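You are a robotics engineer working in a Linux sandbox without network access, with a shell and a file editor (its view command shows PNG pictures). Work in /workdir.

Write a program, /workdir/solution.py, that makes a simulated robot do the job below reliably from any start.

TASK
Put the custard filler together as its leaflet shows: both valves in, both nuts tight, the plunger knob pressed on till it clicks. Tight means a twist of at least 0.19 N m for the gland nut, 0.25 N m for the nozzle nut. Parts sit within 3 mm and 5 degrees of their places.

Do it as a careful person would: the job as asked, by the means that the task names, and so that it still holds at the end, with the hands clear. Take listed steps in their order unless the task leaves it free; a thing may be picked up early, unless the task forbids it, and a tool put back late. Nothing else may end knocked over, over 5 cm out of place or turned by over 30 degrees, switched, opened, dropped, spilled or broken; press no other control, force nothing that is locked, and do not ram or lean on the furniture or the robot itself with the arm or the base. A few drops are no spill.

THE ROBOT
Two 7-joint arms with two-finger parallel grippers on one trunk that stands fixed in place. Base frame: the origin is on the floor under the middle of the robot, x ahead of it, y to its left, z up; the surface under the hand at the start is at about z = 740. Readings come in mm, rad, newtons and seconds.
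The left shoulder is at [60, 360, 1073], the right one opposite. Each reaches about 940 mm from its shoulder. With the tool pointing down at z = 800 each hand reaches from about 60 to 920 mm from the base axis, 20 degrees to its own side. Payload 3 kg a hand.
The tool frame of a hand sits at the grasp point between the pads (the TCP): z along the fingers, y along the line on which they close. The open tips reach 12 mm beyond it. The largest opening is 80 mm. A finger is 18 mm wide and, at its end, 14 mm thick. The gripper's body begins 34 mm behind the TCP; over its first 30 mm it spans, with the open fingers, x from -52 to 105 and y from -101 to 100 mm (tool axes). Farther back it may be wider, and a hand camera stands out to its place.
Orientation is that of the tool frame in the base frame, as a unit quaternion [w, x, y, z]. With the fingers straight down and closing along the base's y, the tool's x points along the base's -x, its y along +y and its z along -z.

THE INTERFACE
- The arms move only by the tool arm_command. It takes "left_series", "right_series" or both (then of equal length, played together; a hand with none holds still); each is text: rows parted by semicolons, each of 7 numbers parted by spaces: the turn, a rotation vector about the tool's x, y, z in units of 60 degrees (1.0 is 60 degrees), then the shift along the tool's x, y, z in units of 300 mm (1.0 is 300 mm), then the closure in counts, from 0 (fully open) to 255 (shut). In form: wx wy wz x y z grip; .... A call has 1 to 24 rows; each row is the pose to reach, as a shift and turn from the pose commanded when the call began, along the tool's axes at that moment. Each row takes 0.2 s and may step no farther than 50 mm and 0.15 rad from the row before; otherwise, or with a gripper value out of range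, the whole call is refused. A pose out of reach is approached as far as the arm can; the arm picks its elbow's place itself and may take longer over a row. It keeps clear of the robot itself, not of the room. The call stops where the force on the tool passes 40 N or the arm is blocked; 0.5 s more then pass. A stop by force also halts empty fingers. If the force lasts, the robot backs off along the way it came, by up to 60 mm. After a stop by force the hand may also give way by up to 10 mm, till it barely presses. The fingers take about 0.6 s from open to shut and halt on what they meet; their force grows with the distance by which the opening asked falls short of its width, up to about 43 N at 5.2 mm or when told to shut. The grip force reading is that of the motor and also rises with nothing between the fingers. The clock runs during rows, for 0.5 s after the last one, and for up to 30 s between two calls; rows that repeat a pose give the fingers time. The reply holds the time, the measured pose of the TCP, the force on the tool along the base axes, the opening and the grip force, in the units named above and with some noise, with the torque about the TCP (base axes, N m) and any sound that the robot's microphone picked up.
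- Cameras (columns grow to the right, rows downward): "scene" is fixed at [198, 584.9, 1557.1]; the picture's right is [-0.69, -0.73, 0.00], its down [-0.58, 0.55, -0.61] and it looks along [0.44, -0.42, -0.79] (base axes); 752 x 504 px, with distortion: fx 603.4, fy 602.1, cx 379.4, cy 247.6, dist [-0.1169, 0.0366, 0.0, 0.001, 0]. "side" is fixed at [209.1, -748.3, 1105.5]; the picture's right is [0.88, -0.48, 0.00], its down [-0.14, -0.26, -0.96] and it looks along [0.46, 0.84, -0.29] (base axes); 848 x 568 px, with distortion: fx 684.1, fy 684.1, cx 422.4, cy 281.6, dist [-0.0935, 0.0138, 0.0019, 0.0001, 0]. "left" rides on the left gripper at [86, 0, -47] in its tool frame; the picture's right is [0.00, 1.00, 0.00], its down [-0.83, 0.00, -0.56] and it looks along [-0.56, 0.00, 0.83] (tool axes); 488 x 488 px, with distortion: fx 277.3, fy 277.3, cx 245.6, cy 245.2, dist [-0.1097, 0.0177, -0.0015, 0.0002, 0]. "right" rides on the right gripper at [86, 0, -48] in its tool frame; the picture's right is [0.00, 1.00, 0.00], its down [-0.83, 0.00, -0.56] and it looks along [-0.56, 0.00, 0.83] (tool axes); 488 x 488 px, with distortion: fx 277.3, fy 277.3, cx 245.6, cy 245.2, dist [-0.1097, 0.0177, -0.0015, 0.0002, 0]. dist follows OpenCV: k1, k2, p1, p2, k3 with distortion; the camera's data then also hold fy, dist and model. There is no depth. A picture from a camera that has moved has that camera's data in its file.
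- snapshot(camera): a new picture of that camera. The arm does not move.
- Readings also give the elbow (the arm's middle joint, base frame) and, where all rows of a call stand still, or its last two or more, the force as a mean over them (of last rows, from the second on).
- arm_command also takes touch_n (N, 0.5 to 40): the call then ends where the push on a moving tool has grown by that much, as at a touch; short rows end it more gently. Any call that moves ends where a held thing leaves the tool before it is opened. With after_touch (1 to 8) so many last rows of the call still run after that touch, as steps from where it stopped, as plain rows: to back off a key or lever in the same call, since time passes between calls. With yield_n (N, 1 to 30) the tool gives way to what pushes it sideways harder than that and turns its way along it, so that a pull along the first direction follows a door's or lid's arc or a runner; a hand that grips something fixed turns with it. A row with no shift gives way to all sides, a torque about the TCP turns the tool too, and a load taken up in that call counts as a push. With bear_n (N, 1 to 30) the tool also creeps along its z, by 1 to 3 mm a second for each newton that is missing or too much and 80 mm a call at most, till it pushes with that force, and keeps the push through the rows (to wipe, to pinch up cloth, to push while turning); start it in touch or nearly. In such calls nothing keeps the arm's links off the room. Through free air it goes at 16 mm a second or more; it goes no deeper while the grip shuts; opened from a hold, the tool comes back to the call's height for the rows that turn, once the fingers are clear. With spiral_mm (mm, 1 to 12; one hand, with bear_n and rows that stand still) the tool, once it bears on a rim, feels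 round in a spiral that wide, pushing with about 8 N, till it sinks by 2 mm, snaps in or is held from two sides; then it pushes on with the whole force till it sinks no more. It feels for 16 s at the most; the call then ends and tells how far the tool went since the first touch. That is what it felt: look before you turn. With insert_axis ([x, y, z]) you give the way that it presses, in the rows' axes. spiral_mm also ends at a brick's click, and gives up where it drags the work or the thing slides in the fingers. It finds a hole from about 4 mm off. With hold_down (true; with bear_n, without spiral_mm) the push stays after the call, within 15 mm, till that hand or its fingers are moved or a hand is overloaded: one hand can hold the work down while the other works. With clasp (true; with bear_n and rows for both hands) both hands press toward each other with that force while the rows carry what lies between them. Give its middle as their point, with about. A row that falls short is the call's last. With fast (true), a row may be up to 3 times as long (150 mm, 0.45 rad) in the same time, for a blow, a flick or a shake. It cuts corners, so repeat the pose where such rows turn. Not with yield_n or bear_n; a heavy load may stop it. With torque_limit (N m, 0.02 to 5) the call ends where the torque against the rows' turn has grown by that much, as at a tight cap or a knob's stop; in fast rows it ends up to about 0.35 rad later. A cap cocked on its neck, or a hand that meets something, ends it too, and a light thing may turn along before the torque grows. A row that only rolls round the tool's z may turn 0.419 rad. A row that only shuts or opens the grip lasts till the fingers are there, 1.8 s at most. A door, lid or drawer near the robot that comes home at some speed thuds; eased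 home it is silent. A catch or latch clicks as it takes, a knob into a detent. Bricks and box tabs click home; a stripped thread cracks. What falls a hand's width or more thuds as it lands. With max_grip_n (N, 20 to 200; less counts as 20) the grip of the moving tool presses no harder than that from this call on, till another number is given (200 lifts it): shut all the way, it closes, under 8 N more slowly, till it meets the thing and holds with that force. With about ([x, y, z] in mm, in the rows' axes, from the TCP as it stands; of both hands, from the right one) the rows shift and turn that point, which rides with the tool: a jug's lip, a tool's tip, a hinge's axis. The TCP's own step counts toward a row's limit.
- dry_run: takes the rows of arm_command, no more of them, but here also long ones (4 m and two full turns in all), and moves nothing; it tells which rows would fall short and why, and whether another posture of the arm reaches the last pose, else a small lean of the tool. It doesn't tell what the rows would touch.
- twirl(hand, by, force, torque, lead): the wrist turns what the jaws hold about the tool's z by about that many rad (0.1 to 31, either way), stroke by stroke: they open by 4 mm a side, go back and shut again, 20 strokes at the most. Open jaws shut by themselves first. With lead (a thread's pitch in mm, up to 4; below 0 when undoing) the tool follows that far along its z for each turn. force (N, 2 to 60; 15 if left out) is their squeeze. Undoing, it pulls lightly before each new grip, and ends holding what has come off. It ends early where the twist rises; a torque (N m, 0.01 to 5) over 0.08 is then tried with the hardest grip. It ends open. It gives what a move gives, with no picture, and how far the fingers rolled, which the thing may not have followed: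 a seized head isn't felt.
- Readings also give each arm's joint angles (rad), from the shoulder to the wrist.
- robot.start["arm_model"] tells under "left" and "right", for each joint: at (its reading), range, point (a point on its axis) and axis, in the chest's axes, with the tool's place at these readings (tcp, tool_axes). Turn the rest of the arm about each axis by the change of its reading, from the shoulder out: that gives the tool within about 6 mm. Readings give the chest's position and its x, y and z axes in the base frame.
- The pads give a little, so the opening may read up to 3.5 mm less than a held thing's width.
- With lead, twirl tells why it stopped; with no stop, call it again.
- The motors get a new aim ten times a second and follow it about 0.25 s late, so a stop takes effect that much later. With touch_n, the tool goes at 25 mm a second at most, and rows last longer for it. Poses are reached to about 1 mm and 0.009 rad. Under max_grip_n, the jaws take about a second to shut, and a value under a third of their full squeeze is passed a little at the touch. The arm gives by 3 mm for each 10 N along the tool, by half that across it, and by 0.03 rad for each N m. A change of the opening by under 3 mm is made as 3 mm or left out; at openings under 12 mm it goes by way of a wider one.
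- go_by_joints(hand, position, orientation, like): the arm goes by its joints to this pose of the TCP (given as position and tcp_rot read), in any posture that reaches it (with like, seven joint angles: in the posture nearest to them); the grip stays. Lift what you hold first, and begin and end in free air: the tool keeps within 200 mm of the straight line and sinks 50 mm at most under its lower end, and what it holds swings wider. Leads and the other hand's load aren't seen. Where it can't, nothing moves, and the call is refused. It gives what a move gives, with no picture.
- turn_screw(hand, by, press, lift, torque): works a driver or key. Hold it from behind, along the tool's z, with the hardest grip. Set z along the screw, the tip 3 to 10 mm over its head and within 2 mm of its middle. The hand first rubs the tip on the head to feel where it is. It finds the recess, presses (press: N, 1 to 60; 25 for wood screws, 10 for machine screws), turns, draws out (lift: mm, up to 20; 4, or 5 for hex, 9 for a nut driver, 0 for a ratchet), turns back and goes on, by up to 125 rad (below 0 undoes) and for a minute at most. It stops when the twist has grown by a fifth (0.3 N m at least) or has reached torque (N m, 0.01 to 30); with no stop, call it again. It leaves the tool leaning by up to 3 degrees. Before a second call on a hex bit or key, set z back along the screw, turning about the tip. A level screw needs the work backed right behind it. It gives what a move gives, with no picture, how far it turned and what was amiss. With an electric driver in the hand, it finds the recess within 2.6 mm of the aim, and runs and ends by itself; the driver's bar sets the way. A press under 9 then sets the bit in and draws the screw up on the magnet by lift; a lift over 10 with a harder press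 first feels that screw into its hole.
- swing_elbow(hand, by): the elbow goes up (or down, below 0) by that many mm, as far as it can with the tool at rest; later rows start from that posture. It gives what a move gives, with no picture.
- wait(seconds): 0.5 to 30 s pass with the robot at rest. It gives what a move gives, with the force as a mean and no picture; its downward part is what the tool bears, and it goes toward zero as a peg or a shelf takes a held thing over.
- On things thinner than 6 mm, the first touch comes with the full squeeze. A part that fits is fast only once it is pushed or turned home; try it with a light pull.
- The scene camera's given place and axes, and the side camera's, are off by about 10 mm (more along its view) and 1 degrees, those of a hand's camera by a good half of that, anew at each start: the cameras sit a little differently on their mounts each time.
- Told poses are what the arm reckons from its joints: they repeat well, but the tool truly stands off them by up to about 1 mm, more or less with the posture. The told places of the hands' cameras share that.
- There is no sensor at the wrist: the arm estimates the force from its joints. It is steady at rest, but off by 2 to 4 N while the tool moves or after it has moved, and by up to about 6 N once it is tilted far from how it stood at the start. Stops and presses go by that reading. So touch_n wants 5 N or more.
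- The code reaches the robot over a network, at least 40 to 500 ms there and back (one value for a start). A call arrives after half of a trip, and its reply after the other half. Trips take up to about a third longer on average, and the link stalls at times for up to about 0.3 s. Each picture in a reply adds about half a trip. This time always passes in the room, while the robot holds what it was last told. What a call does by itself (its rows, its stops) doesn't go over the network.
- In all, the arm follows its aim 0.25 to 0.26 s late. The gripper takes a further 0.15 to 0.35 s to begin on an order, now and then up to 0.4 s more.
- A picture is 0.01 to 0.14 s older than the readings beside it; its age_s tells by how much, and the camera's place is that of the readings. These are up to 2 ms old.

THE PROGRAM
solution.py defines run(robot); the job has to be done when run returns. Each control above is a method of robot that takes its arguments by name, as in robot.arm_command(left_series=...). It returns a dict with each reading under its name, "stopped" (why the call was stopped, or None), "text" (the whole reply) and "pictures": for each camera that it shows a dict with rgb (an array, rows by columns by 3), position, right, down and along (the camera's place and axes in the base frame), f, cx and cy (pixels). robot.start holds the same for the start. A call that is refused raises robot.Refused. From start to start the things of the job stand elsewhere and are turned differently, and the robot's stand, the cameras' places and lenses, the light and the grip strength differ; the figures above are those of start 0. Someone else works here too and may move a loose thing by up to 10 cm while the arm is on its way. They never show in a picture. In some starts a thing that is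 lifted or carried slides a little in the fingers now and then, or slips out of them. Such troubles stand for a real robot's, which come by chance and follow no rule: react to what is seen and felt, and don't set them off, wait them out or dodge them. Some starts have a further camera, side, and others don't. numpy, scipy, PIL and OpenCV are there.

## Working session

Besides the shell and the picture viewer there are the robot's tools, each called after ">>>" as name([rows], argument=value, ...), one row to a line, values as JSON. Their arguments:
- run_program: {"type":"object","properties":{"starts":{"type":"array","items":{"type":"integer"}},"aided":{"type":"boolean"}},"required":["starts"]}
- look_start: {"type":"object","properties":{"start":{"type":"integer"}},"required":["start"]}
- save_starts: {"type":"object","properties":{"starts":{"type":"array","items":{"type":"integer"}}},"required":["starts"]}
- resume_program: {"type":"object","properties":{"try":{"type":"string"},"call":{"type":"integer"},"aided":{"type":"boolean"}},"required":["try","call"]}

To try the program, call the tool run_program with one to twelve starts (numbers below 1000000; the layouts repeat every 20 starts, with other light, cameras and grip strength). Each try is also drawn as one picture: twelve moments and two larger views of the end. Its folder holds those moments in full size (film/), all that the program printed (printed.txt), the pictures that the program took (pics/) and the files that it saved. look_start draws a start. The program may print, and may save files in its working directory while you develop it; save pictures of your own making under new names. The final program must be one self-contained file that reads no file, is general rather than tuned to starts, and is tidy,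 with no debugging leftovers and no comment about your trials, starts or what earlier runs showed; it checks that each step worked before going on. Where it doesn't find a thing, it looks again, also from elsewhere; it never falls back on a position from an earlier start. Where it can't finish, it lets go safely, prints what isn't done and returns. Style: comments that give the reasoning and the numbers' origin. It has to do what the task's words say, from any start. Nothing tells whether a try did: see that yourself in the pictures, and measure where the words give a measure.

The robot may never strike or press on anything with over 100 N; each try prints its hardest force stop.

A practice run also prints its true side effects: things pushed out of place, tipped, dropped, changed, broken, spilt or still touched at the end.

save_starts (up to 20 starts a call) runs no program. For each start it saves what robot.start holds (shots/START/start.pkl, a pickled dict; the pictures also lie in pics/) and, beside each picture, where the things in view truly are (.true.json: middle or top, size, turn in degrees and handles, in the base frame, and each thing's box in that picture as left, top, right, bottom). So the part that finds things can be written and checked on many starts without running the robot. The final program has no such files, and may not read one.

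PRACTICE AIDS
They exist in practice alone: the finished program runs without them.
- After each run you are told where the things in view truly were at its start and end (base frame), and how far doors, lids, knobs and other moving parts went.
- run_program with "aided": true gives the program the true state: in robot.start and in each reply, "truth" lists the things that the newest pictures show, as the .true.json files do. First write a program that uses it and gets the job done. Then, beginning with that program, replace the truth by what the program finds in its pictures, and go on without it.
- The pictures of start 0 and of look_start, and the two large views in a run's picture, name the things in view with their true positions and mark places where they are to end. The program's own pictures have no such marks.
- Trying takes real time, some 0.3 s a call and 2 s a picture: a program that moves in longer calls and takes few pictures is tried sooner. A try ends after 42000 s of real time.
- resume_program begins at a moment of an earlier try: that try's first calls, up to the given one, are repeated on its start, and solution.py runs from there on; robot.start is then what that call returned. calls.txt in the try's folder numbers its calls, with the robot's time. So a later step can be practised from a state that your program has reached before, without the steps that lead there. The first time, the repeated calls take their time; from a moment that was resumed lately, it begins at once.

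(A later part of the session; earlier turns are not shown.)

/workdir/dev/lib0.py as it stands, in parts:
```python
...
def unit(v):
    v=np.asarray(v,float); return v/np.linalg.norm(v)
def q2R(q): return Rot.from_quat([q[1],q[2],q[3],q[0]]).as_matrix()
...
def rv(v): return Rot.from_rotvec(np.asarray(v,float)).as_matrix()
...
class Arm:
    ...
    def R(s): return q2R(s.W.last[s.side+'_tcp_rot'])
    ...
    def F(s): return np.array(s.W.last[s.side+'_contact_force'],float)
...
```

>>> run_program(starts=[2], aided=true)

```text
start 2: the program ran to its end; ended at 350 s after 232 calls; force stops 0; side effects: none; picture: runs/003_start2/film.png
truly, at the start (base frame, mm): filler pump base middle [500.0, -28.0, 796.0], turned 160.0 degrees; poppet valve middle [587.0, 89.0, 750.0], turned 166.0 degrees; poppet valve middle [495.0, -260.0, 767.0], turned -90.0 degrees; pump plunger middle [446.0, 222.0, 800.0], turned 157.0 degrees; dose collar middle [397.0, -382.0, 753.0], turned 89.0 degrees; filling nozzle middle [554.0, -265.0, 789.0], turned -52.0 degrees; custard hopper middle [613.0, 361.0, 816.0], turned 128.0 degrees; hopper lid middle [459.0, 443.0, 764.0], turned -174.0 degrees; gland nut middle [666.0, 179.0, 748.0], turned 118.0 degrees; plunger knob middle [630.0, -360.0, 766.0], turned -90.0 degrees; nozzle nut middle [499.0, -393.0, 758.0], turned 23.0 degrees; nozzle board middle [555.0, -330.0, 747.0], turned -90.0 degrees; hopper board middle [532.0, 308.0, 755.0], turned -108.0 degrees; filler leaflet middle [870.0, 173.0, 873.0], turned -84.0 degrees
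truly, at the end (base frame, mm): filler pump base middle [500.0, -28.0, 796.0], turned 160.0 degrees; poppet valve middle [587.0, 89.0, 750.0], turned 166.0 degrees; poppet valve middle [495.0, -260.0, 767.0], turned -90.0 degrees; pump plunger middle [446.0, 222.0, 800.0], turned 157.0 degrees; dose collar middle [397.0, -382.0, 753.0], turned 89.0 degrees; filling nozzle middle [554.0, -265.0, 789.0], turned -52.0 degrees; custard hopper middle [613.0, 361.0, 816.0], turned 128.0 degrees; hopper lid middle [459.0, 443.0, 764.0], turned -174.0 degrees; gland nut middle [666.0, 179.0, 748.0], turned 118.0 degrees; plunger knob middle [630.0, -360.0, 766.0], turned -90.0 degrees; nozzle nut middle [499.0, -393.0, 758.0], turned 23.0 degrees; hopper board middle [532.0, 308.0, 755.0], turned -108.0 degrees; nozzle board middle [555.0, -330.0, 747.0], turned -90.0 degrees
[{'name': 'filler pump base', 'centre': [500.0, -28.0, 796.0], 'size': [244.0, 116.0, 113.0], 'yaw': 160.0, 'tilt': 0, 'foot_top_z': [740.0, 853.0]}, {'name': 'poppet valve', 'centre': [587.0, 89.0, 750.0], 'size': [25.0, 25.0, 34.0], 'yaw': 166.0, 'tilt': 104, 'foot_top_z': [731.0, 768.0]}, {'name': 'poppet valve', 'centre': [495.0, -260.0, 767.0], 'size': [25.0, 25.0, 34.0], 'yaw': -90.0, 'tilt': 0, 'foot_top_z': [750.0, 784.0]}, {'name': 'pump plunger', 'centre': [446.0, 222.0, 800.0], 'size': [26.0, 26.0, 100.0], 'yaw': 157.0, 'tilt': 0, 'foot_top_z': [750.0, 850.0]}, {'name': 'dose collar', 'centre': [397.0, -382.0, 753.0], 'size': [25.0, 25.0, 15.0], 'yaw': 89.0, 'tilt': 90, 'foot_top_z': [740.0, 765.0]}, {'name': 'filling nozzle', 'centre': [554.0, -265.0, 789.0], 'size': [35.0, 35.0, 78.0], 'yaw': -52.0, 'tilt': 0, 'foot_top_z': [750.0, 828.0]}, {'name': 'custard hopper', 'centre': [613.0, 361.0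, 816.0], 'size': [58.0, 58.0, 132.0], 'yaw': 128.0, 'tilt': 0, 'foot_top_z': [750.0, 882.0]}, {'name': 'hopper lid', 'centre': [459.0, 443.0, 764.0], 'size': [59.0, 59.0, 29.0], 'yaw': -174.0, 'tilt': 0, 'foot_top_z': [750.0, 779.0]}, {'name': 'gland nut', 'centre': [666.0, 179.0, 748.0], 'size': [48.0, 48.0, 17.0], 'yaw': 118.0, 'tilt': 0, 'foot_top_z': [740.0, 757.0]}, {'name': 'plunger knob', 'centre': [630.0, -360.0, 766.0], 'size': [44.0, 44.0, 33.0], 'yaw': -90.0, 'tilt': 0, 'foot_top_z': [750.0, 783.0]}, {'name': 'nozzle nut', 'centre': [499.0, -393.0, 758.0], 'size': [48.0, 48.0, 17.0], 'yaw': 23.0, 'tilt': 0, 'foot_top_z': [750.0, 767.0]}, {'name': 'nozzle board', 'centre': [555.0, -330.0, 747.0], 'size': [280.0, 280.0, 15.0], 'yaw': -90.0, 'tilt': 0, 'foot_top_z': [740.0, 755.0]}, {'name': 'hopper board', 'centre': [532.0, 308.0, 755.0], 'size': [280.0, 280.0, 30.0], 'yaw': -108.0, 'tilt': 0, 'foot_top_z': [740.0, 770.0]}, {'name': 'filler leaflet', 'centre': [870.0, 173.0, 873.0], 'size': [420.0, 193.0, 265.0], 'yaw': -84.0, 'tilt': 0, 'foot_top_z': [740.0, 1005.0]}]
```

```bash
cd /workdir; ls runs/003_start2; python3 - <<'E'
import cv2,numpy as np,pickle
log,T=pickle.load(open('/workdir/runs/003_start2/close.pkl','rb'))
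print(len(log),[l[0] for l in log[::4]])
ims=[cv2.resize(np.ascontiguousarray(l[6]['rgb'][::-1,::-1,::-1][124:364,124:364]),None,fx=2,fy=2,interpolation=cv2.INTER_CUBIC) for l in log]
cv2.imwrite('pics/c0.png',np.vstack([np.hstack(ims[i*4:i*4+4]) for i in range(3)]))
idx=[12,14,16,19,20,23,25,27,28,31,32,35,37,39,40,43,45,47,49,51]
ims=[cv2.resize(i,(380,380),interpolation=cv2.INTER_AREA) for i in ims]
cv2.imwrite('pics/c1.png',np.vstack([np.hstack([ims[j] for j in idx[i*5:i*5+5]]) for i in range(4)]))
E
```

```text
calls.txt
close.pkl
film
film.png
pics
printed.txt
solution.py
52 ['filler pump base', 'filler pump base', 'filler pump base', 'poppet valve', 'poppet valve', 'pump plunger', 'dose collar', 'filling nozzle', 'custard hopper', 'hopper lid', 'gland nut', 'plunger knob', 'nozzle nut']
```

View /workdir/pics/c0.png

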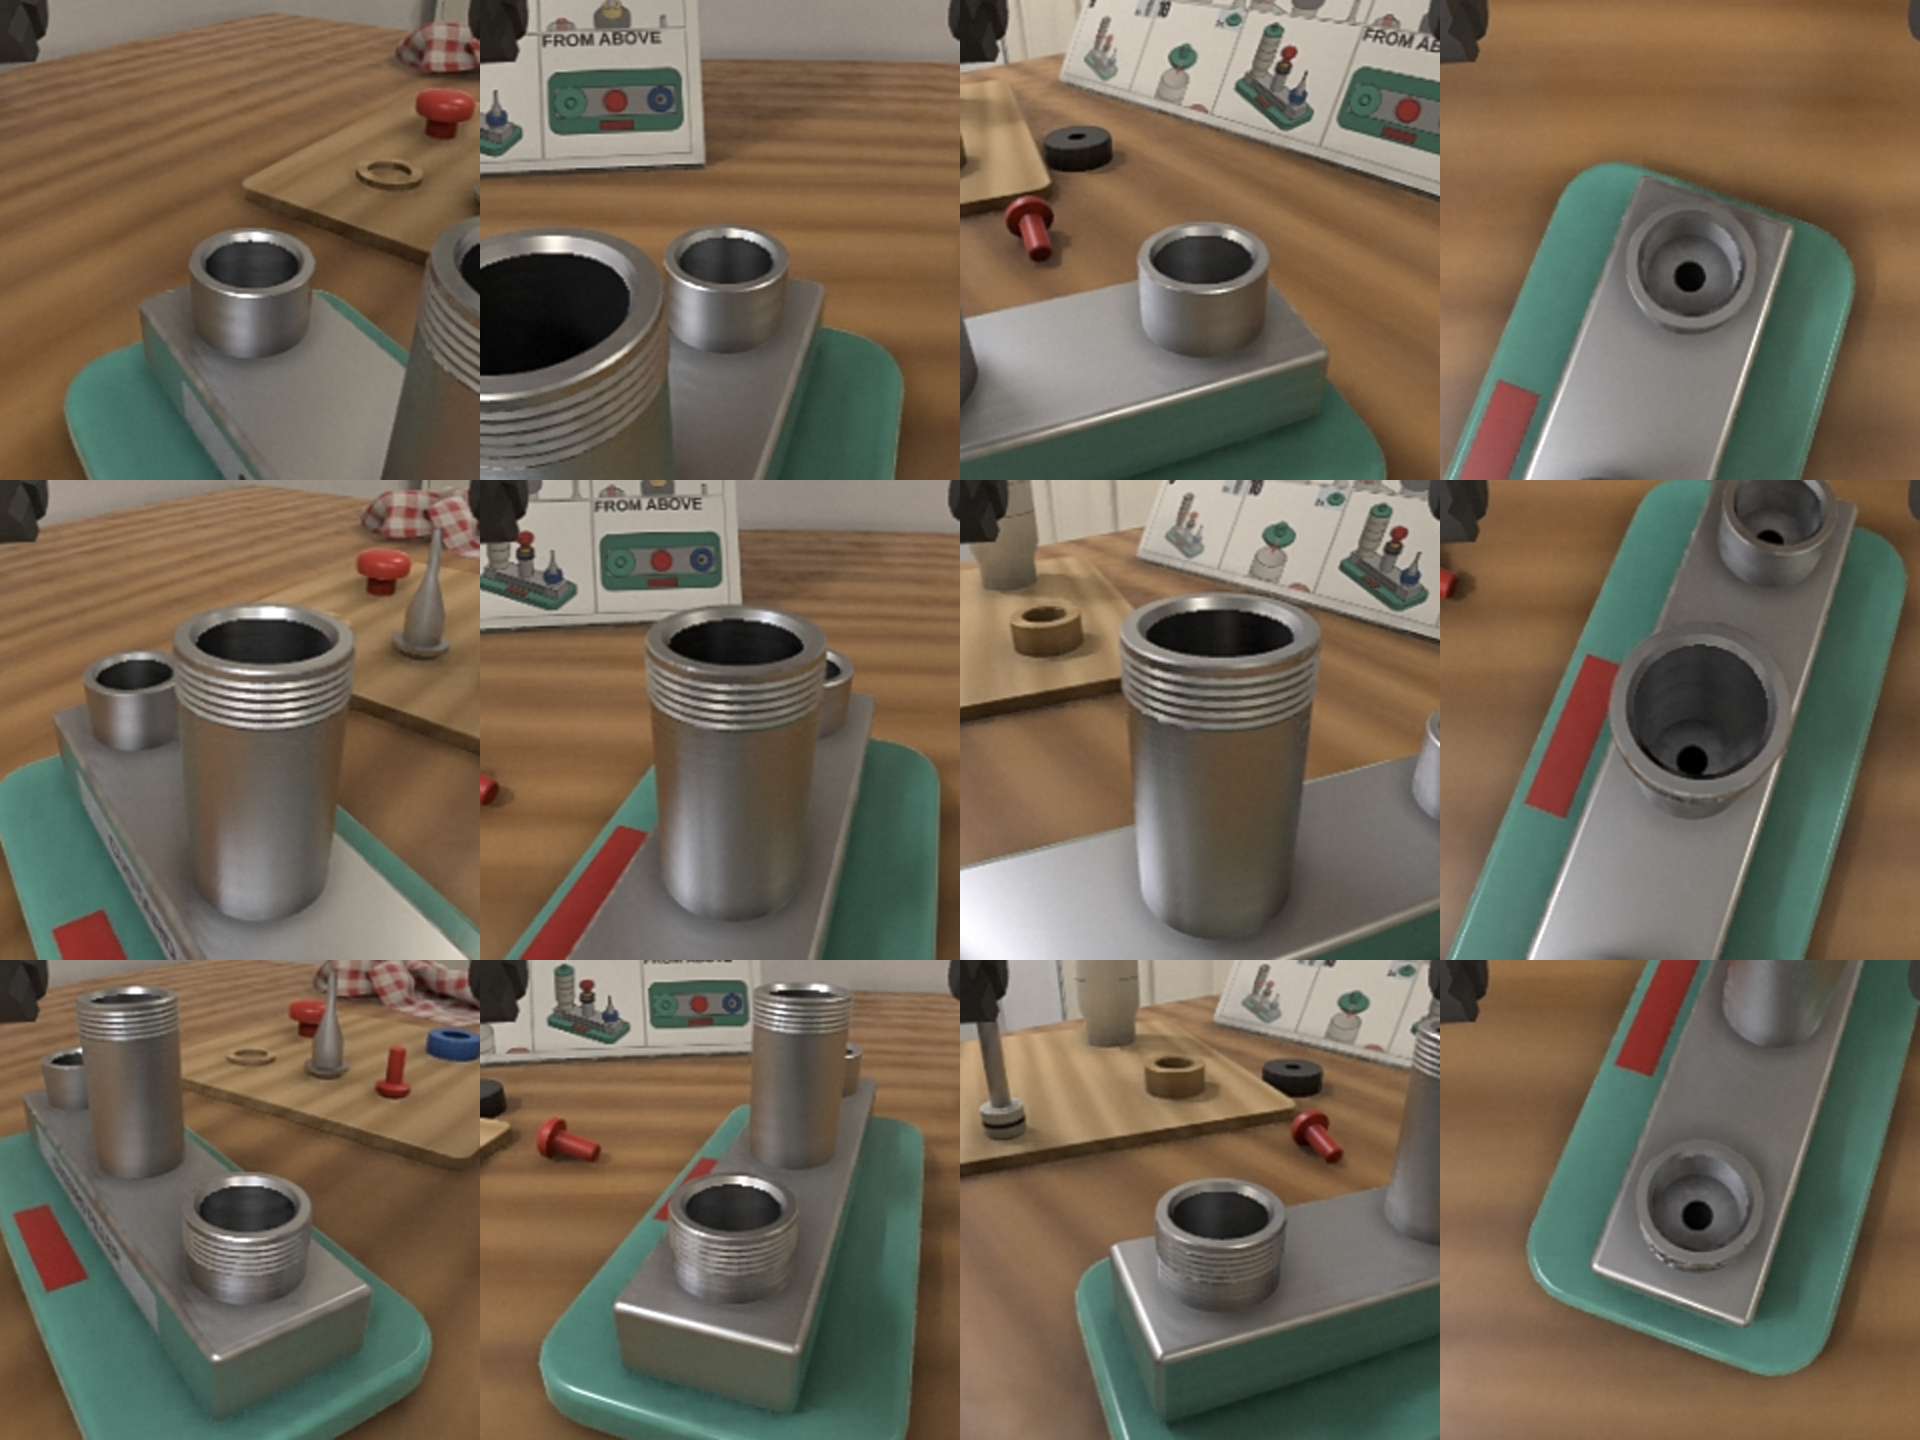

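View /workdir/pics/c1.png

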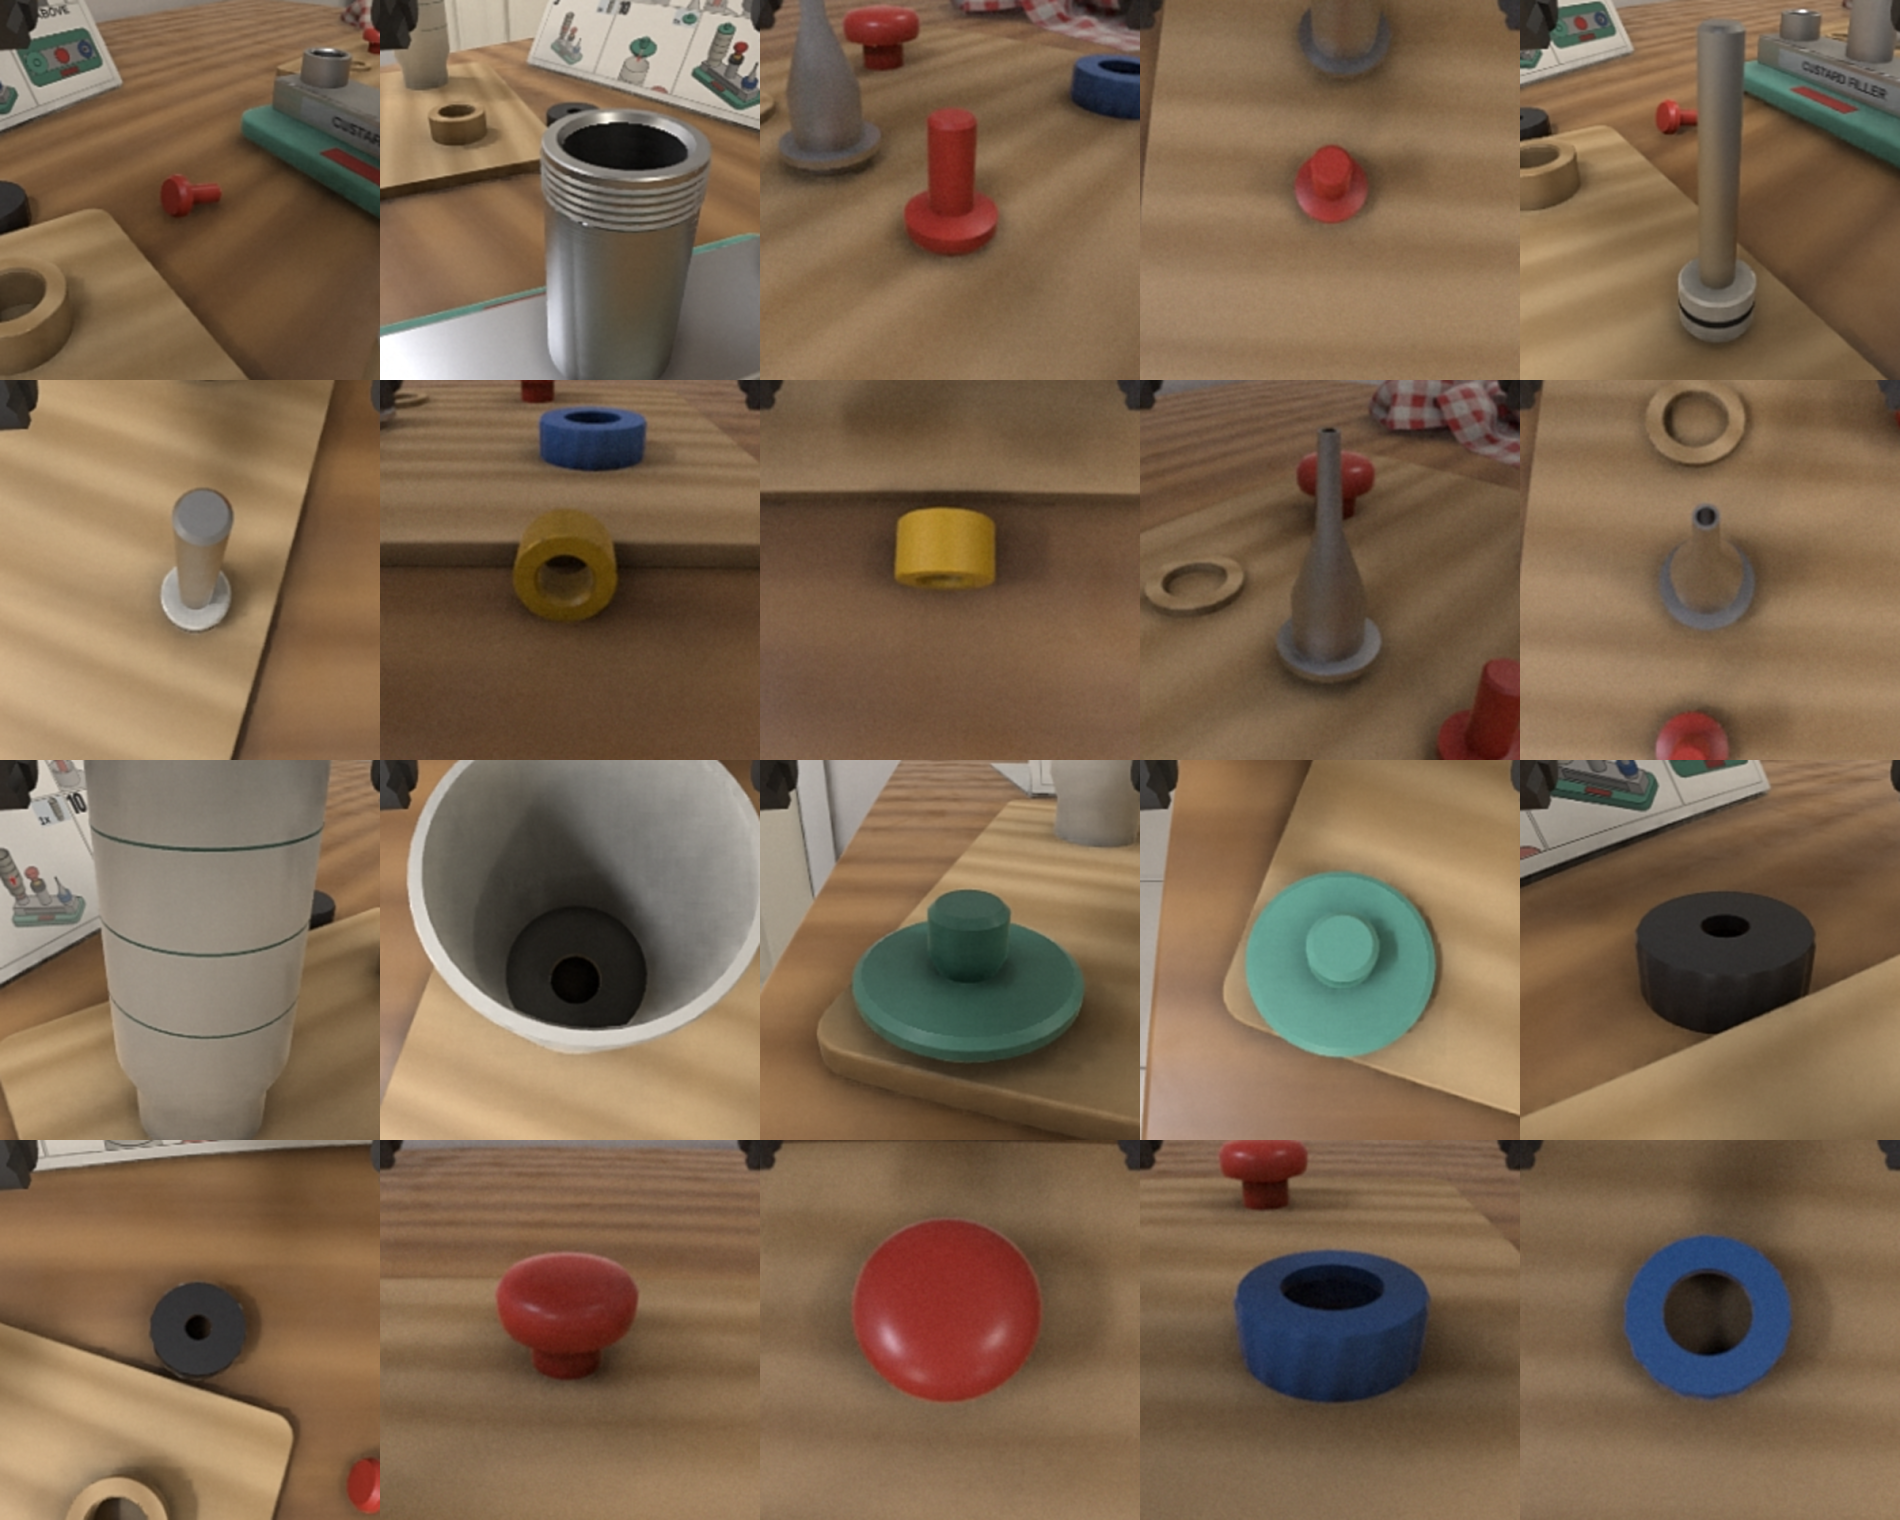

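```bash
cd /workdir; cat > dev/ba.py <<'E'
import sys; sys.path.insert(0,'/workdir/dev')
from lib0 import *
from scipy.optimize import least_squares
def KD(p): return np.array([[p['f'],0,p['cx']],[0,p['fy'],p['cy']],[0,0,1]]),np.array(p['dist'],float)
def pose(p,cal):
    C=np.column_stack([p['right'],p['down'],p['along']]); U,_,V=np.linalg.svd(C); C=U@V
    return C@rv(cal[:3]),np.array(p['position'])+C@cal[3:6]
def ba(pics):
    sift=cv2.SIFT_create(contrastThreshold=0.015); F=[]
    mask=np.zeros((488,488),np.uint8); mask[:315]=255; mask[:440,150:345]=255
    for p in pics:
        g=cv2.cvtColor(p['rgb'],cv2.COLOR_RGB2GRAY); k,d=sift.detectAndCompute(g,mask)
        uv=np.array([a.pt for a in k],np.float64)-0.25; K,D=KD(p)
        n=cv2.undistortPointsIter(uv[:,None],K,D,None,None,(3,30,1e-8))[:,0]
        F.append((np.c_[n,np.ones(len(n))],d))
    M=[]
    for i in range(len(pics)):
        for j in range(i):
            ms=[m for m,n in cv2.BFMatcher().knnMatch(F[i][1],F[j][1],k=2) if m.distance<0.7*n.distance]
            if len(ms)>5: M.append((i,j,F[i][0][[m.queryIdx for m in ms]],F[j][0][[m.trainIdx for m in ms]]))
    def res(cal):
        P=[pose(p,cal) for p in pics]; o=[]
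        for i,j,a,b in M:
            A=a@P[i][0].T; B=b@P[j][0].T; t=P[i][1]-P[j][1]
            ta=np.cross(t,B)@P[i][0]; tb=np.cross(A,t)@P[j][0]
            o.append(277*np.einsum('ij,ij->i',ta,a)/np.sqrt((ta[:,:2]**2).sum(1)+(tb[:,:2]**2).sum(1)))
        return np.concatenate(o)
    cal=np.zeros(6)
    for s in (4,2,1,.5):
        r=least_squares(res,cal,loss='cauchy',f_scale=s,x_scale=[.01]*3+[5]*3); cal=r.x
    e=np.abs(res(cal)); print(len(e),'median',np.median(e),'before',np.median(np.abs(res(np.zeros(6)))),np.degrees(cal[:3]).round(3),cal[3:].round(2))
    return cal
if __name__=='__main__':
    log,T=pickle.load(open('/workdir/runs/003_start2/close.pkl','rb'))
    out={}
    for side in ('left','right'):
        pics=[l[6] for l in log if l[2]==side]; out[side]=ba(pics); ba(pics[::2]); ba(pics[1::2])
        print([ (l[4].T@(l[6]['position']-l[3])).round(1) for l in log if l[2]==side][:3])
    pickle.dump(out,open('/workdir/dev/cal2.pkl','wb'))
E
python3 dev/ba.py; python3 - <<'E'
import pickle,numpy as np,sys
sys.path.insert(0,'/workdir/dev')
from lib0 import *
for s in range(20):
    d=pickle.load(open(f'/workdir/shots/{s}/start.pkl','rb'))
    o=[]
    for side in('left','right'):
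        p=d['pictures'][side]; R=q2R(d[side+'_tcp_rot'])
        o.append((p['rgb'].shape[:2],p['f'],p['cx'],p['cy'],p['dist'][:2].tolist(),(R.T@(p['position']-np.array(d[side+'_position']))).round(0).tolist(),(R.T@p['along']).round(2).tolist()))
    print(s,*o[0],'|',*o[1][1:])
E
```

```text
8608 median 4.422657240938269 before 4.6153464853045225 [ 0.072 -0.028  0.098] [ 4.78  2.28 -1.33]
2722 median 1.0922953339177544 before 1.925969256110357 [0.031 0.017 0.104] [  4.23 -43.33  25.69]
2112 median 1.2863566037253389 before 1.3443421991850923 [ 0.151 -0.064  0.107] [35.43  1.21 -1.07]
[array([ 86.8,   1.2, -46.8]), array([ 86.1,   0.2, -47.3]), array([ 86. ,   0.6, -47.4])]
2081 median 4.775599631056375 before 5.0538572705952 [ 0.722  0.177 -0.519] [ 1.1  -5.09  0.76]
1047 median 0.3519089124043087 before 0.7324707620453444 [ 0.715  0.089 -0.527] [  1.26  61.02 -39.05]
353 median 3.2956227698292633 before 103.08779535153691 [15.191 20.562 -4.829] [-1858.47 -9979.52 -9893.43]
[array([ 84.6,  -0.5, -48.5]), array([ 84.7,  -0.7, -48.5]), array([ 84.4,  -1.1, -48.4])]
0 (488, 488) 277.3 245.6 245.2 [-0.1097, 0.0177] [86.0, 0.0, -48.0] [-0.56, -0.0, 0.83] | 277.3 245.6 245.2 [-0.1097, 0.0177] [85.0, -1.0, -48.0] [-0.56, -0.0, 0.83]
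1 (488, 488) 277.3 245.6 245.2 [-0.1097, 0.0177] [86.0, 0.0, -47.0] [-0.56, -0.0, 0.83] | 277.3 245.6 245.2 [-0.1097, 0.0177] [85.0, -1.0, -48.0] [-0.56, 0.0, 0.83]
2 (488, 488) 277.3 245.6 245.2 [-0.1097, 0.0177] [86.0, 0.0, -47.0] [-0.56, -0.0, 0.83] | 277.3 245.6 245.2 [-0.1097, 0.0177] [84.0, -1.0, -49.0] [-0.56, -0.0, 0.83]
3 (488, 488) 277.3 245.6 245.2 [-0.1097, 0.0177] [86.0, 0.0, -48.0] [-0.56, 0.0, 0.83] | 277.3 245.6 245.2 [-0.1097, 0.0177] [85.0, -0.0, -48.0] [-0.56, -0.0, 0.83]
4 (488, 488) 277.3 245.6 245.2 [-0.1097, 0.0177] [86.0, 0.0, -47.0] [-0.56, -0.0, 0.83] | 277.3 245.6 245.2 [-0.1097, 0.0177] [84.0, -0.0, -48.0] [-0.56, -0.0, 0.83]
5 (488, 488) 277.3 245.6 245.2 [-0.1097, 0.0177] [86.0, 0.0, -47.0] [-0.56, -0.0, 0.83] | 277.3 245.6 245.2 [-0.1097, 0.0177] [84.0, -1.0, -48.0] [-0.56, -0.0, 0.83]
6 (488, 488) 277.3 245.6 245.2 [-0.1097, 0.0177] [86.0, 1.0, -48.0] [-0.56, 0.0, 0.83] | 277.3 245.6 245.2 [-0.1097, 0.0177] [85.0, -0.0, -48.0] [-0.56, 0.0, 0.83]
7 (488, 488) 277.3 245.6 245.2 [-0.1097, 0.0177] [86.0, 0.0, -47.0] [-0.56, 0.0, 0.83] | 277.3 245.6 245.2 [-0.1097, 0.0177] [84.0, -1.0, -48.0] [-0.56, 0.0, 0.83]
8 (488, 488) 277.3 245.6 245.2 [-0.1097, 0.0177] [86.0, 0.0, -47.0] [-0.56, -0.0, 0.83] | 277.3 245.6 245.2 [-0.1097, 0.0177] [85.0, -1.0, -48.0] [-0.56, 0.0, 0.83]
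9 (488, 488) 277.3 245.6 245.2 [-0.1097, 0.0177] [86.0, 0.0, -48.0] [-0.56, 0.0, 0.83] | 277.3 245.6 245.2 [-0.1097, 0.0177] [85.0, -1.0, -48.0] [-0.56, 0.0, 0.83]
10 (488, 488) 277.3 245.6 245.2 [-0.1097, 0.0177] [86.0, 1.0, -47.0] [-0.56, 0.0, 0.83] | 277.3 245.6 245.2 [-0.1097, 0.0177] [89.0, -0.0, -45.0] [-0.56, 0.0, 0.83]
11 (488, 488) 277.3 245.6 245.2 [-0.1097, 0.0177] [86.0, 1.0, -47.0] [-0.56, -0.0, 0.83] | 277.3 245.6 245.2 [-0.1097, 0.0177] [85.0, -1.0, -49.0] [-0.56, 0.0, 0.83]
12 (488, 488) 277.3 245.6 245.2 [-0.1097, 0.0177] [86.0, 0.0, -47.0] [-0.56, 0.0, 0.83] | 277.3 245.6 245.2 [-0.1097, 0.0177] [85.0, -1.0, -48.0] [-0.56, 0.0, 0.83]
13 (488, 488) 277.3 245.6 245.2 [-0.1097, 0.0177] [86.0, 1.0, -48.0] [-0.56, 0.0, 0.83] | 277.3 245.6 245.2 [-0.1097, 0.0177] [85.0, -1.0, -48.0] [-0.56, 0.0, 0.83]
14 (488, 488) 277.3 245.6 245.2 [-0.1097, 0.0177] [86.0, 0.0, -47.0] [-0.56, -0.0, 0.83] | 277.3 245.6 245.2 [-0.1097, 0.0177] [85.0, -1.0, -48.0] [-0.56, -0.0, 0.83]
15 (488, 488) 277.3 245.6 245.2 [-0.1097, 0.0177] [86.0, 0.0, -48.0] [-0.56, -0.0, 0.83] | 277.3 245.6 245.2 [-0.1097, 0.0177] [85.0, -1.0, -48.0] [-0.56, -0.0, 0.83]
16 (488, 488) 277.3 245.6 245.2 [-0.1097, 0.0177] [86.0, 1.0, -48.0] [-0.56, 0.0, 0.83] | 277.3 245.6 245.2 [-0.1097, 0.0177] [85.0, -1.0, -48.0] [-0.56, 0.0, 0.83]
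17 (488, 488) 277.3 245.6 245.2 [-0.1097, 0.0177] [86.0, 0.0, -47.0] [-0.56, 0.0, 0.83] | 277.3 245.6 245.2 [-0.1097, 0.0177] [85.0, -1.0, -48.0] [-0.56, 0.0, 0.83]
18 (488, 488) 277.3 245.6 245.2 [-0.1097, 0.0177] [86.0, 0.0, -47.0] [-0.56, -0.0, 0.83] | 277.3 245.6 245.2 [-0.1097, 0.0177] [85.0, -1.0, -48.0] [-0.56, -0.0, 0.83]
19 (488, 488) 277.3 245.6 245.2 [-0.1097, 0.0177] [86.0, 0.0, -48.0] [-0.56, 0.0, 0.83] | 277.3 245.6 245.2 [-0.1097, 0.0177] [85.0, -1.0, -48.0] [-0.56, 0.0, 0.83]
```

```bash
cd /workdir; python3 - <<'E'
import sys; sys.path.insert(0,'/workdir/dev')
from ba import *
np.set_printoptions(suppress=True,linewidth=200)
log,T=pickle.load(open('/workdir/runs/003_start2/close.pkl','rb'))
for l in log[:40:2]:
    C,c=pose(l[6],np.zeros(6))
    M=l[4].T@C
    if l is log[0]: M0=M
    print(l[2],l[3],(l[4].T@(c-l[3])).round(2),np.degrees(Rot.from_matrix(M@M0.T).as_rotvec()).round(2),l[6]['age_s'])
print(M0)
E
sed -i 's/if m.distance<0.7\*n.distance\]/if m.distance<0.6*n.distance]; ms=list({m.trainIdx:m for m in ms}.values())/; s/if len(ms)>5/if len(ms)>12/' dev/ba.py; sed -i 's/    cal=np.zeros(6)/    cal=np.zeros(6); e=res(cal); k=0; M2=[]\n    for i,j,a,b in M:\n        ok=np.abs(e[k:k+len(a)])<12; k+=len(a)\n        if ok.mean()>.6: M2.append((i,j,a[ok],b[ok]))\n    M[:]=M2/' dev/ba.py; python3 dev/ba.py
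```

```text
left [554.2 -28.7 887.8] [ 86.79   1.22 -46.81] [0. 0. 0.] 0.111
left [559.8 -80.7 882.6] [ 86.04   0.61 -47.43] [ 0.09  0.11 -0.05] 0.111
left [497.4 -24.  886.1] [ 86.16  -0.07 -47.52] [-0.03  0.05 -0.04] 0.11
left [502.3 -25.4 880.7] [ 86.1    0.53 -47.43] [ 0.08 -0.01 -0.02] 0.123
left [400.1  24.4 881.7] [ 86.35   0.17 -47.49] [ 0.01  0.   -0.1 ] 0.118
left [400.8 -22.9 882.2] [ 86.15   0.46 -47.37] [ 0.09  0.04 -0.11] 0.135
left [507.4 184.3 877.4] [ 85.82   0.32 -47.58] [-0.06 -0.02  0.01] 0.107
left [501.2 -13.3 882.7] [ 86.04   0.16 -47.42] [ 0.14  0.02 -0.09] 0.123
right [ 497.8 -261.7  817.1] [ 84.57  -0.48 -48.53] [ 0.04 -0.01 -0.02] 0.136
right [ 491.9 -264.   822.9] [ 84.43  -1.09 -48.45] [ 0.02  0.01 -0.04] 0.133
left [437.7 231.2 860.1] [ 86.31   0.56 -47.55] [-0.03  0.03 -0.07] 0.11
left [437.2 212.1 892. ] [ 85.92   0.71 -47.79] [0.05 0.03 0.05] 0.129
right [ 399.3 -385.6  803.9] [ 84.84  -0.8  -48.19] [-0.03 -0.07  0.02] 0.129
right [ 399.2 -379.4  803.5] [ 83.9   -0.71 -47.98] [ 0.07  0.05 -0.06] 0.132
right [ 545.  -253.9  849.8] [ 84.4   -0.96 -48.36] [-0.01 -0.07 -0.04] 0.114
right [ 545.  -276.1  849.1] [ 84.67  -0.37 -48.58] [0.09 0.01 0.04] 0.109
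left [604.5 371.9 876.6] [ 85.95   0.38 -47.32] [ 0.02 -0.02  0.06] 0.116
left [588.6 331.  892.1] [ 86.33   0.86 -47.09] [ 0.15 -0.01 -0.06] 0.112
left [461.9 439.8 814.7] [ 86.13   0.62 -47.43] [ 0.08 -0.03 -0.04] 0.11
left [461.5 446.2 814.4] [ 85.99   0.7  -47.24] [ 0.06  0.01 -0.12] 0.117
[[-0.00139435 -0.82638935 -0.56309742]
 [ 0.99999891 -0.00142734 -0.00038148]
 [-0.00048848 -0.56309734  0.82639044]]
2265 median 0.19439869977174878 before 0.30741910137423073 [ 0.099 -0.065  0.107] [ 4.99  1.49 -0.8 ]
936 median 0.17918595239829443 before 0.20090697707557797 [0.016 0.006 0.089] [  4.63 -59.41  57.38]
721 median 0.1782912331042942 before 0.23351815893802685 [ 0.196 -0.088  0.127] [61.11  1.73  0.43]
[array([ 86.8,   1.2, -46.8]), array([ 86.1,   0.2, -47.3]), array([ 86. ,   0.6, -47.4])]
509 median 0.18744488989680852 before 0.43043409260035287 [ 0.795 -0.003 -0.545] [-82.77 106.58  -8.96]
509 median 0.18744488989680852 before 0.43043409260035287 [ 0.795 -0.003 -0.545] [-82.77 106.58  -8.96]Traceback (most recent call last):
  File "/workdir/dev/ba.py", line 41, in <module>
    pics=[l[6] for l in log if l[2]==side]; out[side]=ba(pics); ba(pics[::2]); ba(pics[1::2])
                                                                               ~~^^^^^^^^^^^^
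  File "/workdir/dev/ba.py", line 28, in ba
    cal=np.zeros(6); e=res(cal); k=0; M2=[]
                       ~~~^^^^^
  File "/workdir/dev/ba.py", line 27, in res
    return np.concatenate(o)
           ~~~~~~~~~~~~~~^^^
ValueError: need at least one array to concatenate
```

```bash
cd /workdir; cat > dev/sor0.py <<'E'
import sys; sys.path.insert(0,'/workdir/dev')
from lib0 import *
from scipy.optimize import least_squares
class View:
    def __init__(s,pic):
        s.rgb=pic['rgb']; s.img=cv2.GaussianBlur(pic['rgb'].astype(np.float32),(0,0),0.6)
        U,_,V=np.linalg.svd(np.column_stack([pic['right'],pic['down'],pic['along']])); s.C0=U@V; s.c0=np.array(pic['position'],float)
        s.f=np.array([pic['f'],pic['fy']]); s.pp=np.array([pic['cx'],pic['cy']]); s.D=np.array(pic['dist'],float)
    def pose(s,m): return s.C0@rv(m[:3]),s.c0+s.C0@m[3:6]
    def project(s,X,m):
        C,c=s.pose(m); P=(X-c)@C; x=P[:,0]/P[:,2]; y=P[:,1]/P[:,2]; r=x*x+y*y; k1,k2,p1,p2,k3=s.D
        g=1+r*(k1+r*(k2+r*k3))
        return np.c_[x*g+2*p1*x*y+p2*(r+2*x*x),y*g+p1*(r+2*y*y)+2*p2*x*y]*s.f+s.pp
    def rays(s,uv,m):
        K=np.array([[s.f[0],0,s.pp[0]],[0,s.f[1],s.pp[1]],[0,0,1]])
        n=cv2.undistortPointsIter(np.asarray(uv,float).reshape(-1,1,2),K,s.D,None,None,(3,30,1e-8))[:,0]
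        C,c=s.pose(m); return c,np.c_[n,np.ones(len(n))]@C.T
def hidden(prof,X,c,eps=0.5):
    d=c-X; L=np.linalg.norm(d,axis=1,keepdims=True); d=d/L
    r0,z0=prof[:-1].T; dr,dz=np.diff(prof,axis=0).T; dz=np.where(np.abs(dz)<1e-2,1e-2,dz); k=dr/dz
    a0=r0+k*(X[:,2:3]-z0); a1=k*d[:,2:3]
    A=(d[:,:2]**2).sum(1,keepdims=True)-a1*a1; B=(X[:,:2]*d[:,:2]).sum(1,keepdims=True)-a0*a1; Cc=(X[:,:2]**2).sum(1,keepdims=True)-a0*a0
    D=B*B-A*Cc; ok=D>0; D=np.sqrt(np.abs(D)); out=np.zeros(len(X),bool)
    for sg in(-1,1):
        t=(-B+sg*D)/np.where(np.abs(A)<1e-12,1e-12,A); u=(X[:,2:3]+t*d[:,2:3]-z0)/dz
        out|=(ok&(t>eps)&(t<L)&(u>=0)&(u<=1)).any(1)
    return out
def edges(prof,sharp,c,step=1.5):
    """prof runs bottom-centre, outwards, up, inwards. returns k,t,phi,kind"""
    d=np.diff(prof,axis=0); L=np.linalg.norm(d,axis=1); N=np.c_[d[:,1],-d[:,0]]/L[:,None]
    rc=math.hypot(c[0],c[1]); pc=math.atan2(c[1],c[0]); out=[]
    for k in range(1,len(prof)-1):
        r,z=prof[k]
        if r<.5: continue
        ph=np.linspace(0,2*np.pi,max(12,int(2*np.pi*r/step)),endpoint=False)
        f=[n[0]*(rc*np.cos(ph-pc)-r)+n[1]*(c[2]-z)>0 for n in N[k-1:k+1]]
        convex=d[k-1,0]*d[k,1]-d[k-1,1]*d[k,0]>0
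        sil=(f[0]!=f[1])&convex; keep=sil|(f[0]&f[1]&sharp[k])
        out+=[(k,0,p,0) for p in ph[keep]]
    for k,n in enumerate(N):
        if abs(n[0])<.05: continue
        q=(n[0]*prof[k,0]+n[1]*(prof[k,1]-c[2]))/(n[0]*rc)
        if abs(q)>=1 or n[0]<0: continue
        m=max(1,int(L[k]/step))
        out+=[(k,(i+.5)/m,pc+sg*math.acos(q),1) for i in range(m) for sg in(-1,1)]
    E=np.array(out); X,T=pts(prof,E)
    k=E[:,0].astype(int); n=np.where(E[:,3:4]>0,N[k],N[k]+N[k-1]); n/=np.linalg.norm(n,axis=1,keepdims=True)
    n3=np.c_[n[:,0]*np.cos(E[:,2]),n[:,0]*np.sin(E[:,2]),n[:,1]]
    return E[~hidden(prof,X+0.15*n3,c,0.01)]
def pts(prof,E):
    k=E[:,0].astype(int); d=prof[k+1]-prof[k]; rz=prof[k]+d*E[:,1:2]; cs,sn=np.cos(E[:,2]),np.sin(E[:,2])
    X=np.c_[rz[:,0]*cs,rz[:,0]*sn,rz[:,1]]
    T=np.where(E[:,3:4]>0,np.c_[d[:,0]*cs,d[:,0]*sn,d[:,1]],np.c_[-sn,cs,0*cs]); return X,T/np.linalg.norm(T,axis=1,keepdims=True)
def measure(v,uv,n,reach):
    s=np.arange(-reach-1,reach+1.01,.5); P=uv[:,None]+n[:,None]*s[None,:,None]; t=np.c_[-n[:,1],n[:,0]][:,None]
    I=sum(cv2.remap(v.img,(P+t*a).astype(np.float32),None,cv2.INTER_CUBIC,borderMode=cv2.BORDER_REPLICATE) for a in(-1,0,1))/3
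    G=np.linalg.norm(I[:,2:]-I[:,:-2],axis=2); s=s[1:-1]
    pk=(G[:,1:-1]>=G[:,:-2])&(G[:,1:-1]>G[:,2:]); S=np.where(pk,np.sqrt(G[:,1:-1])*np.exp(-.5*(s[1:-1]/(reach*.8))**2),0)
    j=S.argmax(1)+1; i=np.arange(len(j)); a,b,c=G[i,j-1],G[i,j],G[i,j+1]
    off=s[j]+.25*(a-c)/np.minimum(a-2*b+c,-1e-6)
    return off,np.where(S.max(1)>0,np.clip((b-2.5)/8,0,1),0)
E
cat > dev/shapes.py <<'E'
from sor0 import *
log,T=pickle.load(open('/workdir/runs/003_start2/close.pkl','rb'))
V=[View(l[6]) for l in log]
M={'left':np.r_[np.radians([.1,-.065,.107]),4.99,1.49,-.8],'right':np.r_[np.radians([.75,0.1,-.53]),1,-3,0]}
def rect(i,c,half=40,z0=-10,z1=110,k=6):
    """resample view i on the upright plane through c that faces the camera"""
    v=V[i]; m=M[log[i][2]]; cam=v.pose(m)[1]; f=unit(np.r_[(c-cam)[:2],0]); u=np.cross(f,[0,0,1.])
    a,z=np.meshgrid(np.arange(-half,half,1/k),np.arange(z1,z0,-1/k))
    X=c+a.reshape(-1,1)*u+z.reshape(-1,1)*np.array([0,0,1.])
    im=cv2.remap(v.rgb,v.project(X,m).reshape(*a.shape,2).astype(np.float32),None,cv2.INTER_CUBIC)[:,:,::-1].copy()
    return im
if __name__=='__main__':
    def tri(obs):
        A=np.zeros((3,3));b=np.zeros(3)
        for i,uv in obs:
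            c,d=V[i].rays([uv],M[log[i][2]]); d=unit(d[0]); P=np.eye(3)-np.outer(d,d); A+=P; b+=P@c
        return np.linalg.solve(A,b)
    def px(i,x,y): # from the contact sheet c0.png
        x-=480*(i%4); y-=480*(i//4); return i,(487-(124+(x+.5)/2-.5),487-(124+(y+.5)/2-.5))
    for name,obs in dict(inlet=[(0,252,265),(1,727,262),(2,1204,259),(3,1690,269)],barrel=[(4,264,643),(5,736,642),(6,1219,636),(7,1702,709)],outlet=[(8,247,1209),(9,735,1209),(10,1220,1213),(11,1700,1200)]).items():
        print(name,tri([px(*o) for o in obs]))
E
cd dev; python3 shapes.py
```

```text
inlet [576.30867058 -55.15879921 806.70809834]
barrel [499.04287376 -27.62419867 850.3114762 ]
outlet [4.22333094e+02 1.51399362e-01 8.07255149e+02]
```

```bash
cd /workdir/dev; cat > shapefit.py <<'E'
from shapes import *
np.set_printoptions(suppress=True,linewidth=200,precision=2)
def P(*a): return np.array([x[:2] for x in a],float),np.array([len(x)>2 for x in a])
S=1
def port(p,top):
    return P((0,p['blk']),(p['ro'],p['blk'],S),(p['ro'],p[top]-p['ch']),(p['ro']-p['ch'],p[top]),(p['rm'],p[top],S),(p['ri'],p[top]-p['cd'],S),(p['ri'],p['fl'],S),(p['rh'],p['fl'],S),(0,p['fl']))
SH={
'inlet':(dict(blk=46,ro=19,ch=.6,t=67,rm=15.7,ri=13.6,cd=2.5,fl=50,rh=5),lambda p:port(p,'t')),
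'outlet':(dict(blk=46,ro=19,ch=.6,t=67,rm=15.7,ri=13.6,cd=2.5,fl=50,rh=5),lambda p:port(p,'t')),
'barrel':(dict(blk=46,ro=18.5,ch=.6,t=110.5,rm=15.7,ri=13.6,cd=2.5,fl=50,rh=5),lambda p:port(p,'t')),
'valve':(dict(r0=9.5,r1=12.5,z1=3,z2=6,z3=9,rs=5.7,h=34,ch=1),lambda p:P((0,0),(p['r0'],0,S),(p['r1'],p['z1']),(p['r1'],p['z2'],S),(p['rs'],p['z3']),(p['rs'],p['h']-p['ch']),(p['rs']-p['ch'],p['h'],S),(0,p['h']))),
'plunger':(dict(r0=11,r1=13,z1=2,za=6.5,zb=9.5,z2=15,z3=16,rs=6,h=100,ch=1),lambda p:P((0,0),(p['r0'],0),(p['r1'],p['z1']),(p['r1'],p['za'],S),(p['r1'],p['zb'],S),(p['r1'],p['z2']),(p['r1']-1,p['z3'],S),(p['rs'],p['z3'],S),(p['rs'],p['h']-p['ch']),(p['rs']-p['ch'],p['h'],S),(0,p['h']))),
'collar':(dict(ro=12.5,ri=6.7,h=15),lambda p:P((p['ri'],7.5),(p['ri'],0,S),(p['ro'],0,S),(p['ro'],p['h'],S),(p['ri'],p['h'],S),(p['ri'],7.5))),
'nozzle':(dict(r0=12.5,z1=6,rf=17.5,z2=8.5,rb=12,z3=20,r4=9.5,z4=32,r5=4.5,z5=50,rt=3,h=78,ri=2),lambda p:P((0,0),(p['r0'],0),(p['r0'],p['z1']),(p['rf'],p['z1']),(p['rf'],p['z2'],S),(p['rb'],p['z2'],S),(p['rb'],p['z3']),(p['r4'],p['z4']),(p['r5'],p['z5']),(p['rt'],p['h'],S),(p['ri'],p['h'],S),(p['ri'],60),(0,60))),
'hopper':(dict(r0=23,z1=18,z2=30,ro=29,r2=29,h=132,ri=26.5,la=47,lb=70,lc=93),lambda p:P((0,0),(p['r0'],0),(p['r0'],p['z1']),(p['r2'],p['z2']),(p['ro'],p['h'],S),(p['ri'],p['h'],S),(p['ri'],30),(0,30))),
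'lid':(dict(r0=25,z1=6,ro=29.5,z2=9,r3=27.5,z3=11,rk=10,h=29,ch=1.5),lambda p:P((0,0),(p['r0'],0),(p['r0'],p['z1']),(p['ro'],p['z1']),(p['ro'],p['z2']),(p['r3'],p['z3']),(p['rk'],p['z3']),(p['rk'],p['h']-p['ch']),(p['rk']-p['ch'],p['h']),(0,p['h']))),
'gland':(dict(ro=23.7,ri=6.7,h=17),lambda p:P((p['ri'],14),(19,14),(19,0),(p['ro'],0),(p['ro'],p['h'],S),(p['ri'],p['h'],S),(p['ri'],14))),
'nut':(dict(ro=23.7,ri=13,h=17),lambda p:P((p['ri'],14),(19,14),(19,0),(p['ro'],0),(p['ro'],p['h'],S),(p['ri'],p['h'],S),(p['ri'],14))),
'knob':(dict(rh=11,z1=13,r2=18,z2=15,ro=22,z3=20,z4=25,r5=19,z5=30,r6=12,h=33),lambda p:P((0,0),(p['rh'],0),(p['rh'],p['z1']),(p['r2'],p['z2']),(p['ro'],p['z3']),(p['ro'],p['z4']),(p['r5'],p['z5']),(p['r6'],p['h']),(0,p['h']))),
}
OB=[('inlet',[576.3,-55.2,740],[0,2,3,11][:3]),('barrel',[499,-27.6,740],[4,5,6,7,8,9,14]),('outlet',[422.3,.1,740],[8,9,10,11]),('valve',[495,-260,750],[16,17,18,19]),('plunger',[446,222,750],[20,21,22,23]),
('collar',[397,-382,752.5],[24,25,26,27]),('nozzle',[554,-265,750],[28,29,30,31]),('hopper',[613,361,750],[32,33,34,35]),('lid',[459,443,750],[36,37,38,39]),('gland',[666,179,740],[40,41,42,43]),('knob',[630,-360,750],[44,45,46,47]),('nut',[499,-393,750],[48,49,50,51])]
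print([ (i,log[i][0]) for i in range(0,52,4)])
OB=[(n,np.array(p,float),v) for n,p,v in OB]
E
python3 shapefit.py
```

```text
[(0, 'filler pump base'), (4, 'filler pump base'), (8, 'filler pump base'), (12, 'poppet valve'), (16, 'poppet valve'), (20, 'pump plunger'), (24, 'dose collar'), (28, 'filling nozzle'), (32, 'custard hopper'), (36, 'hopper lid'), (40, 'gland nut'), (44, 'plunger knob'), (48, 'nozzle nut')]
```

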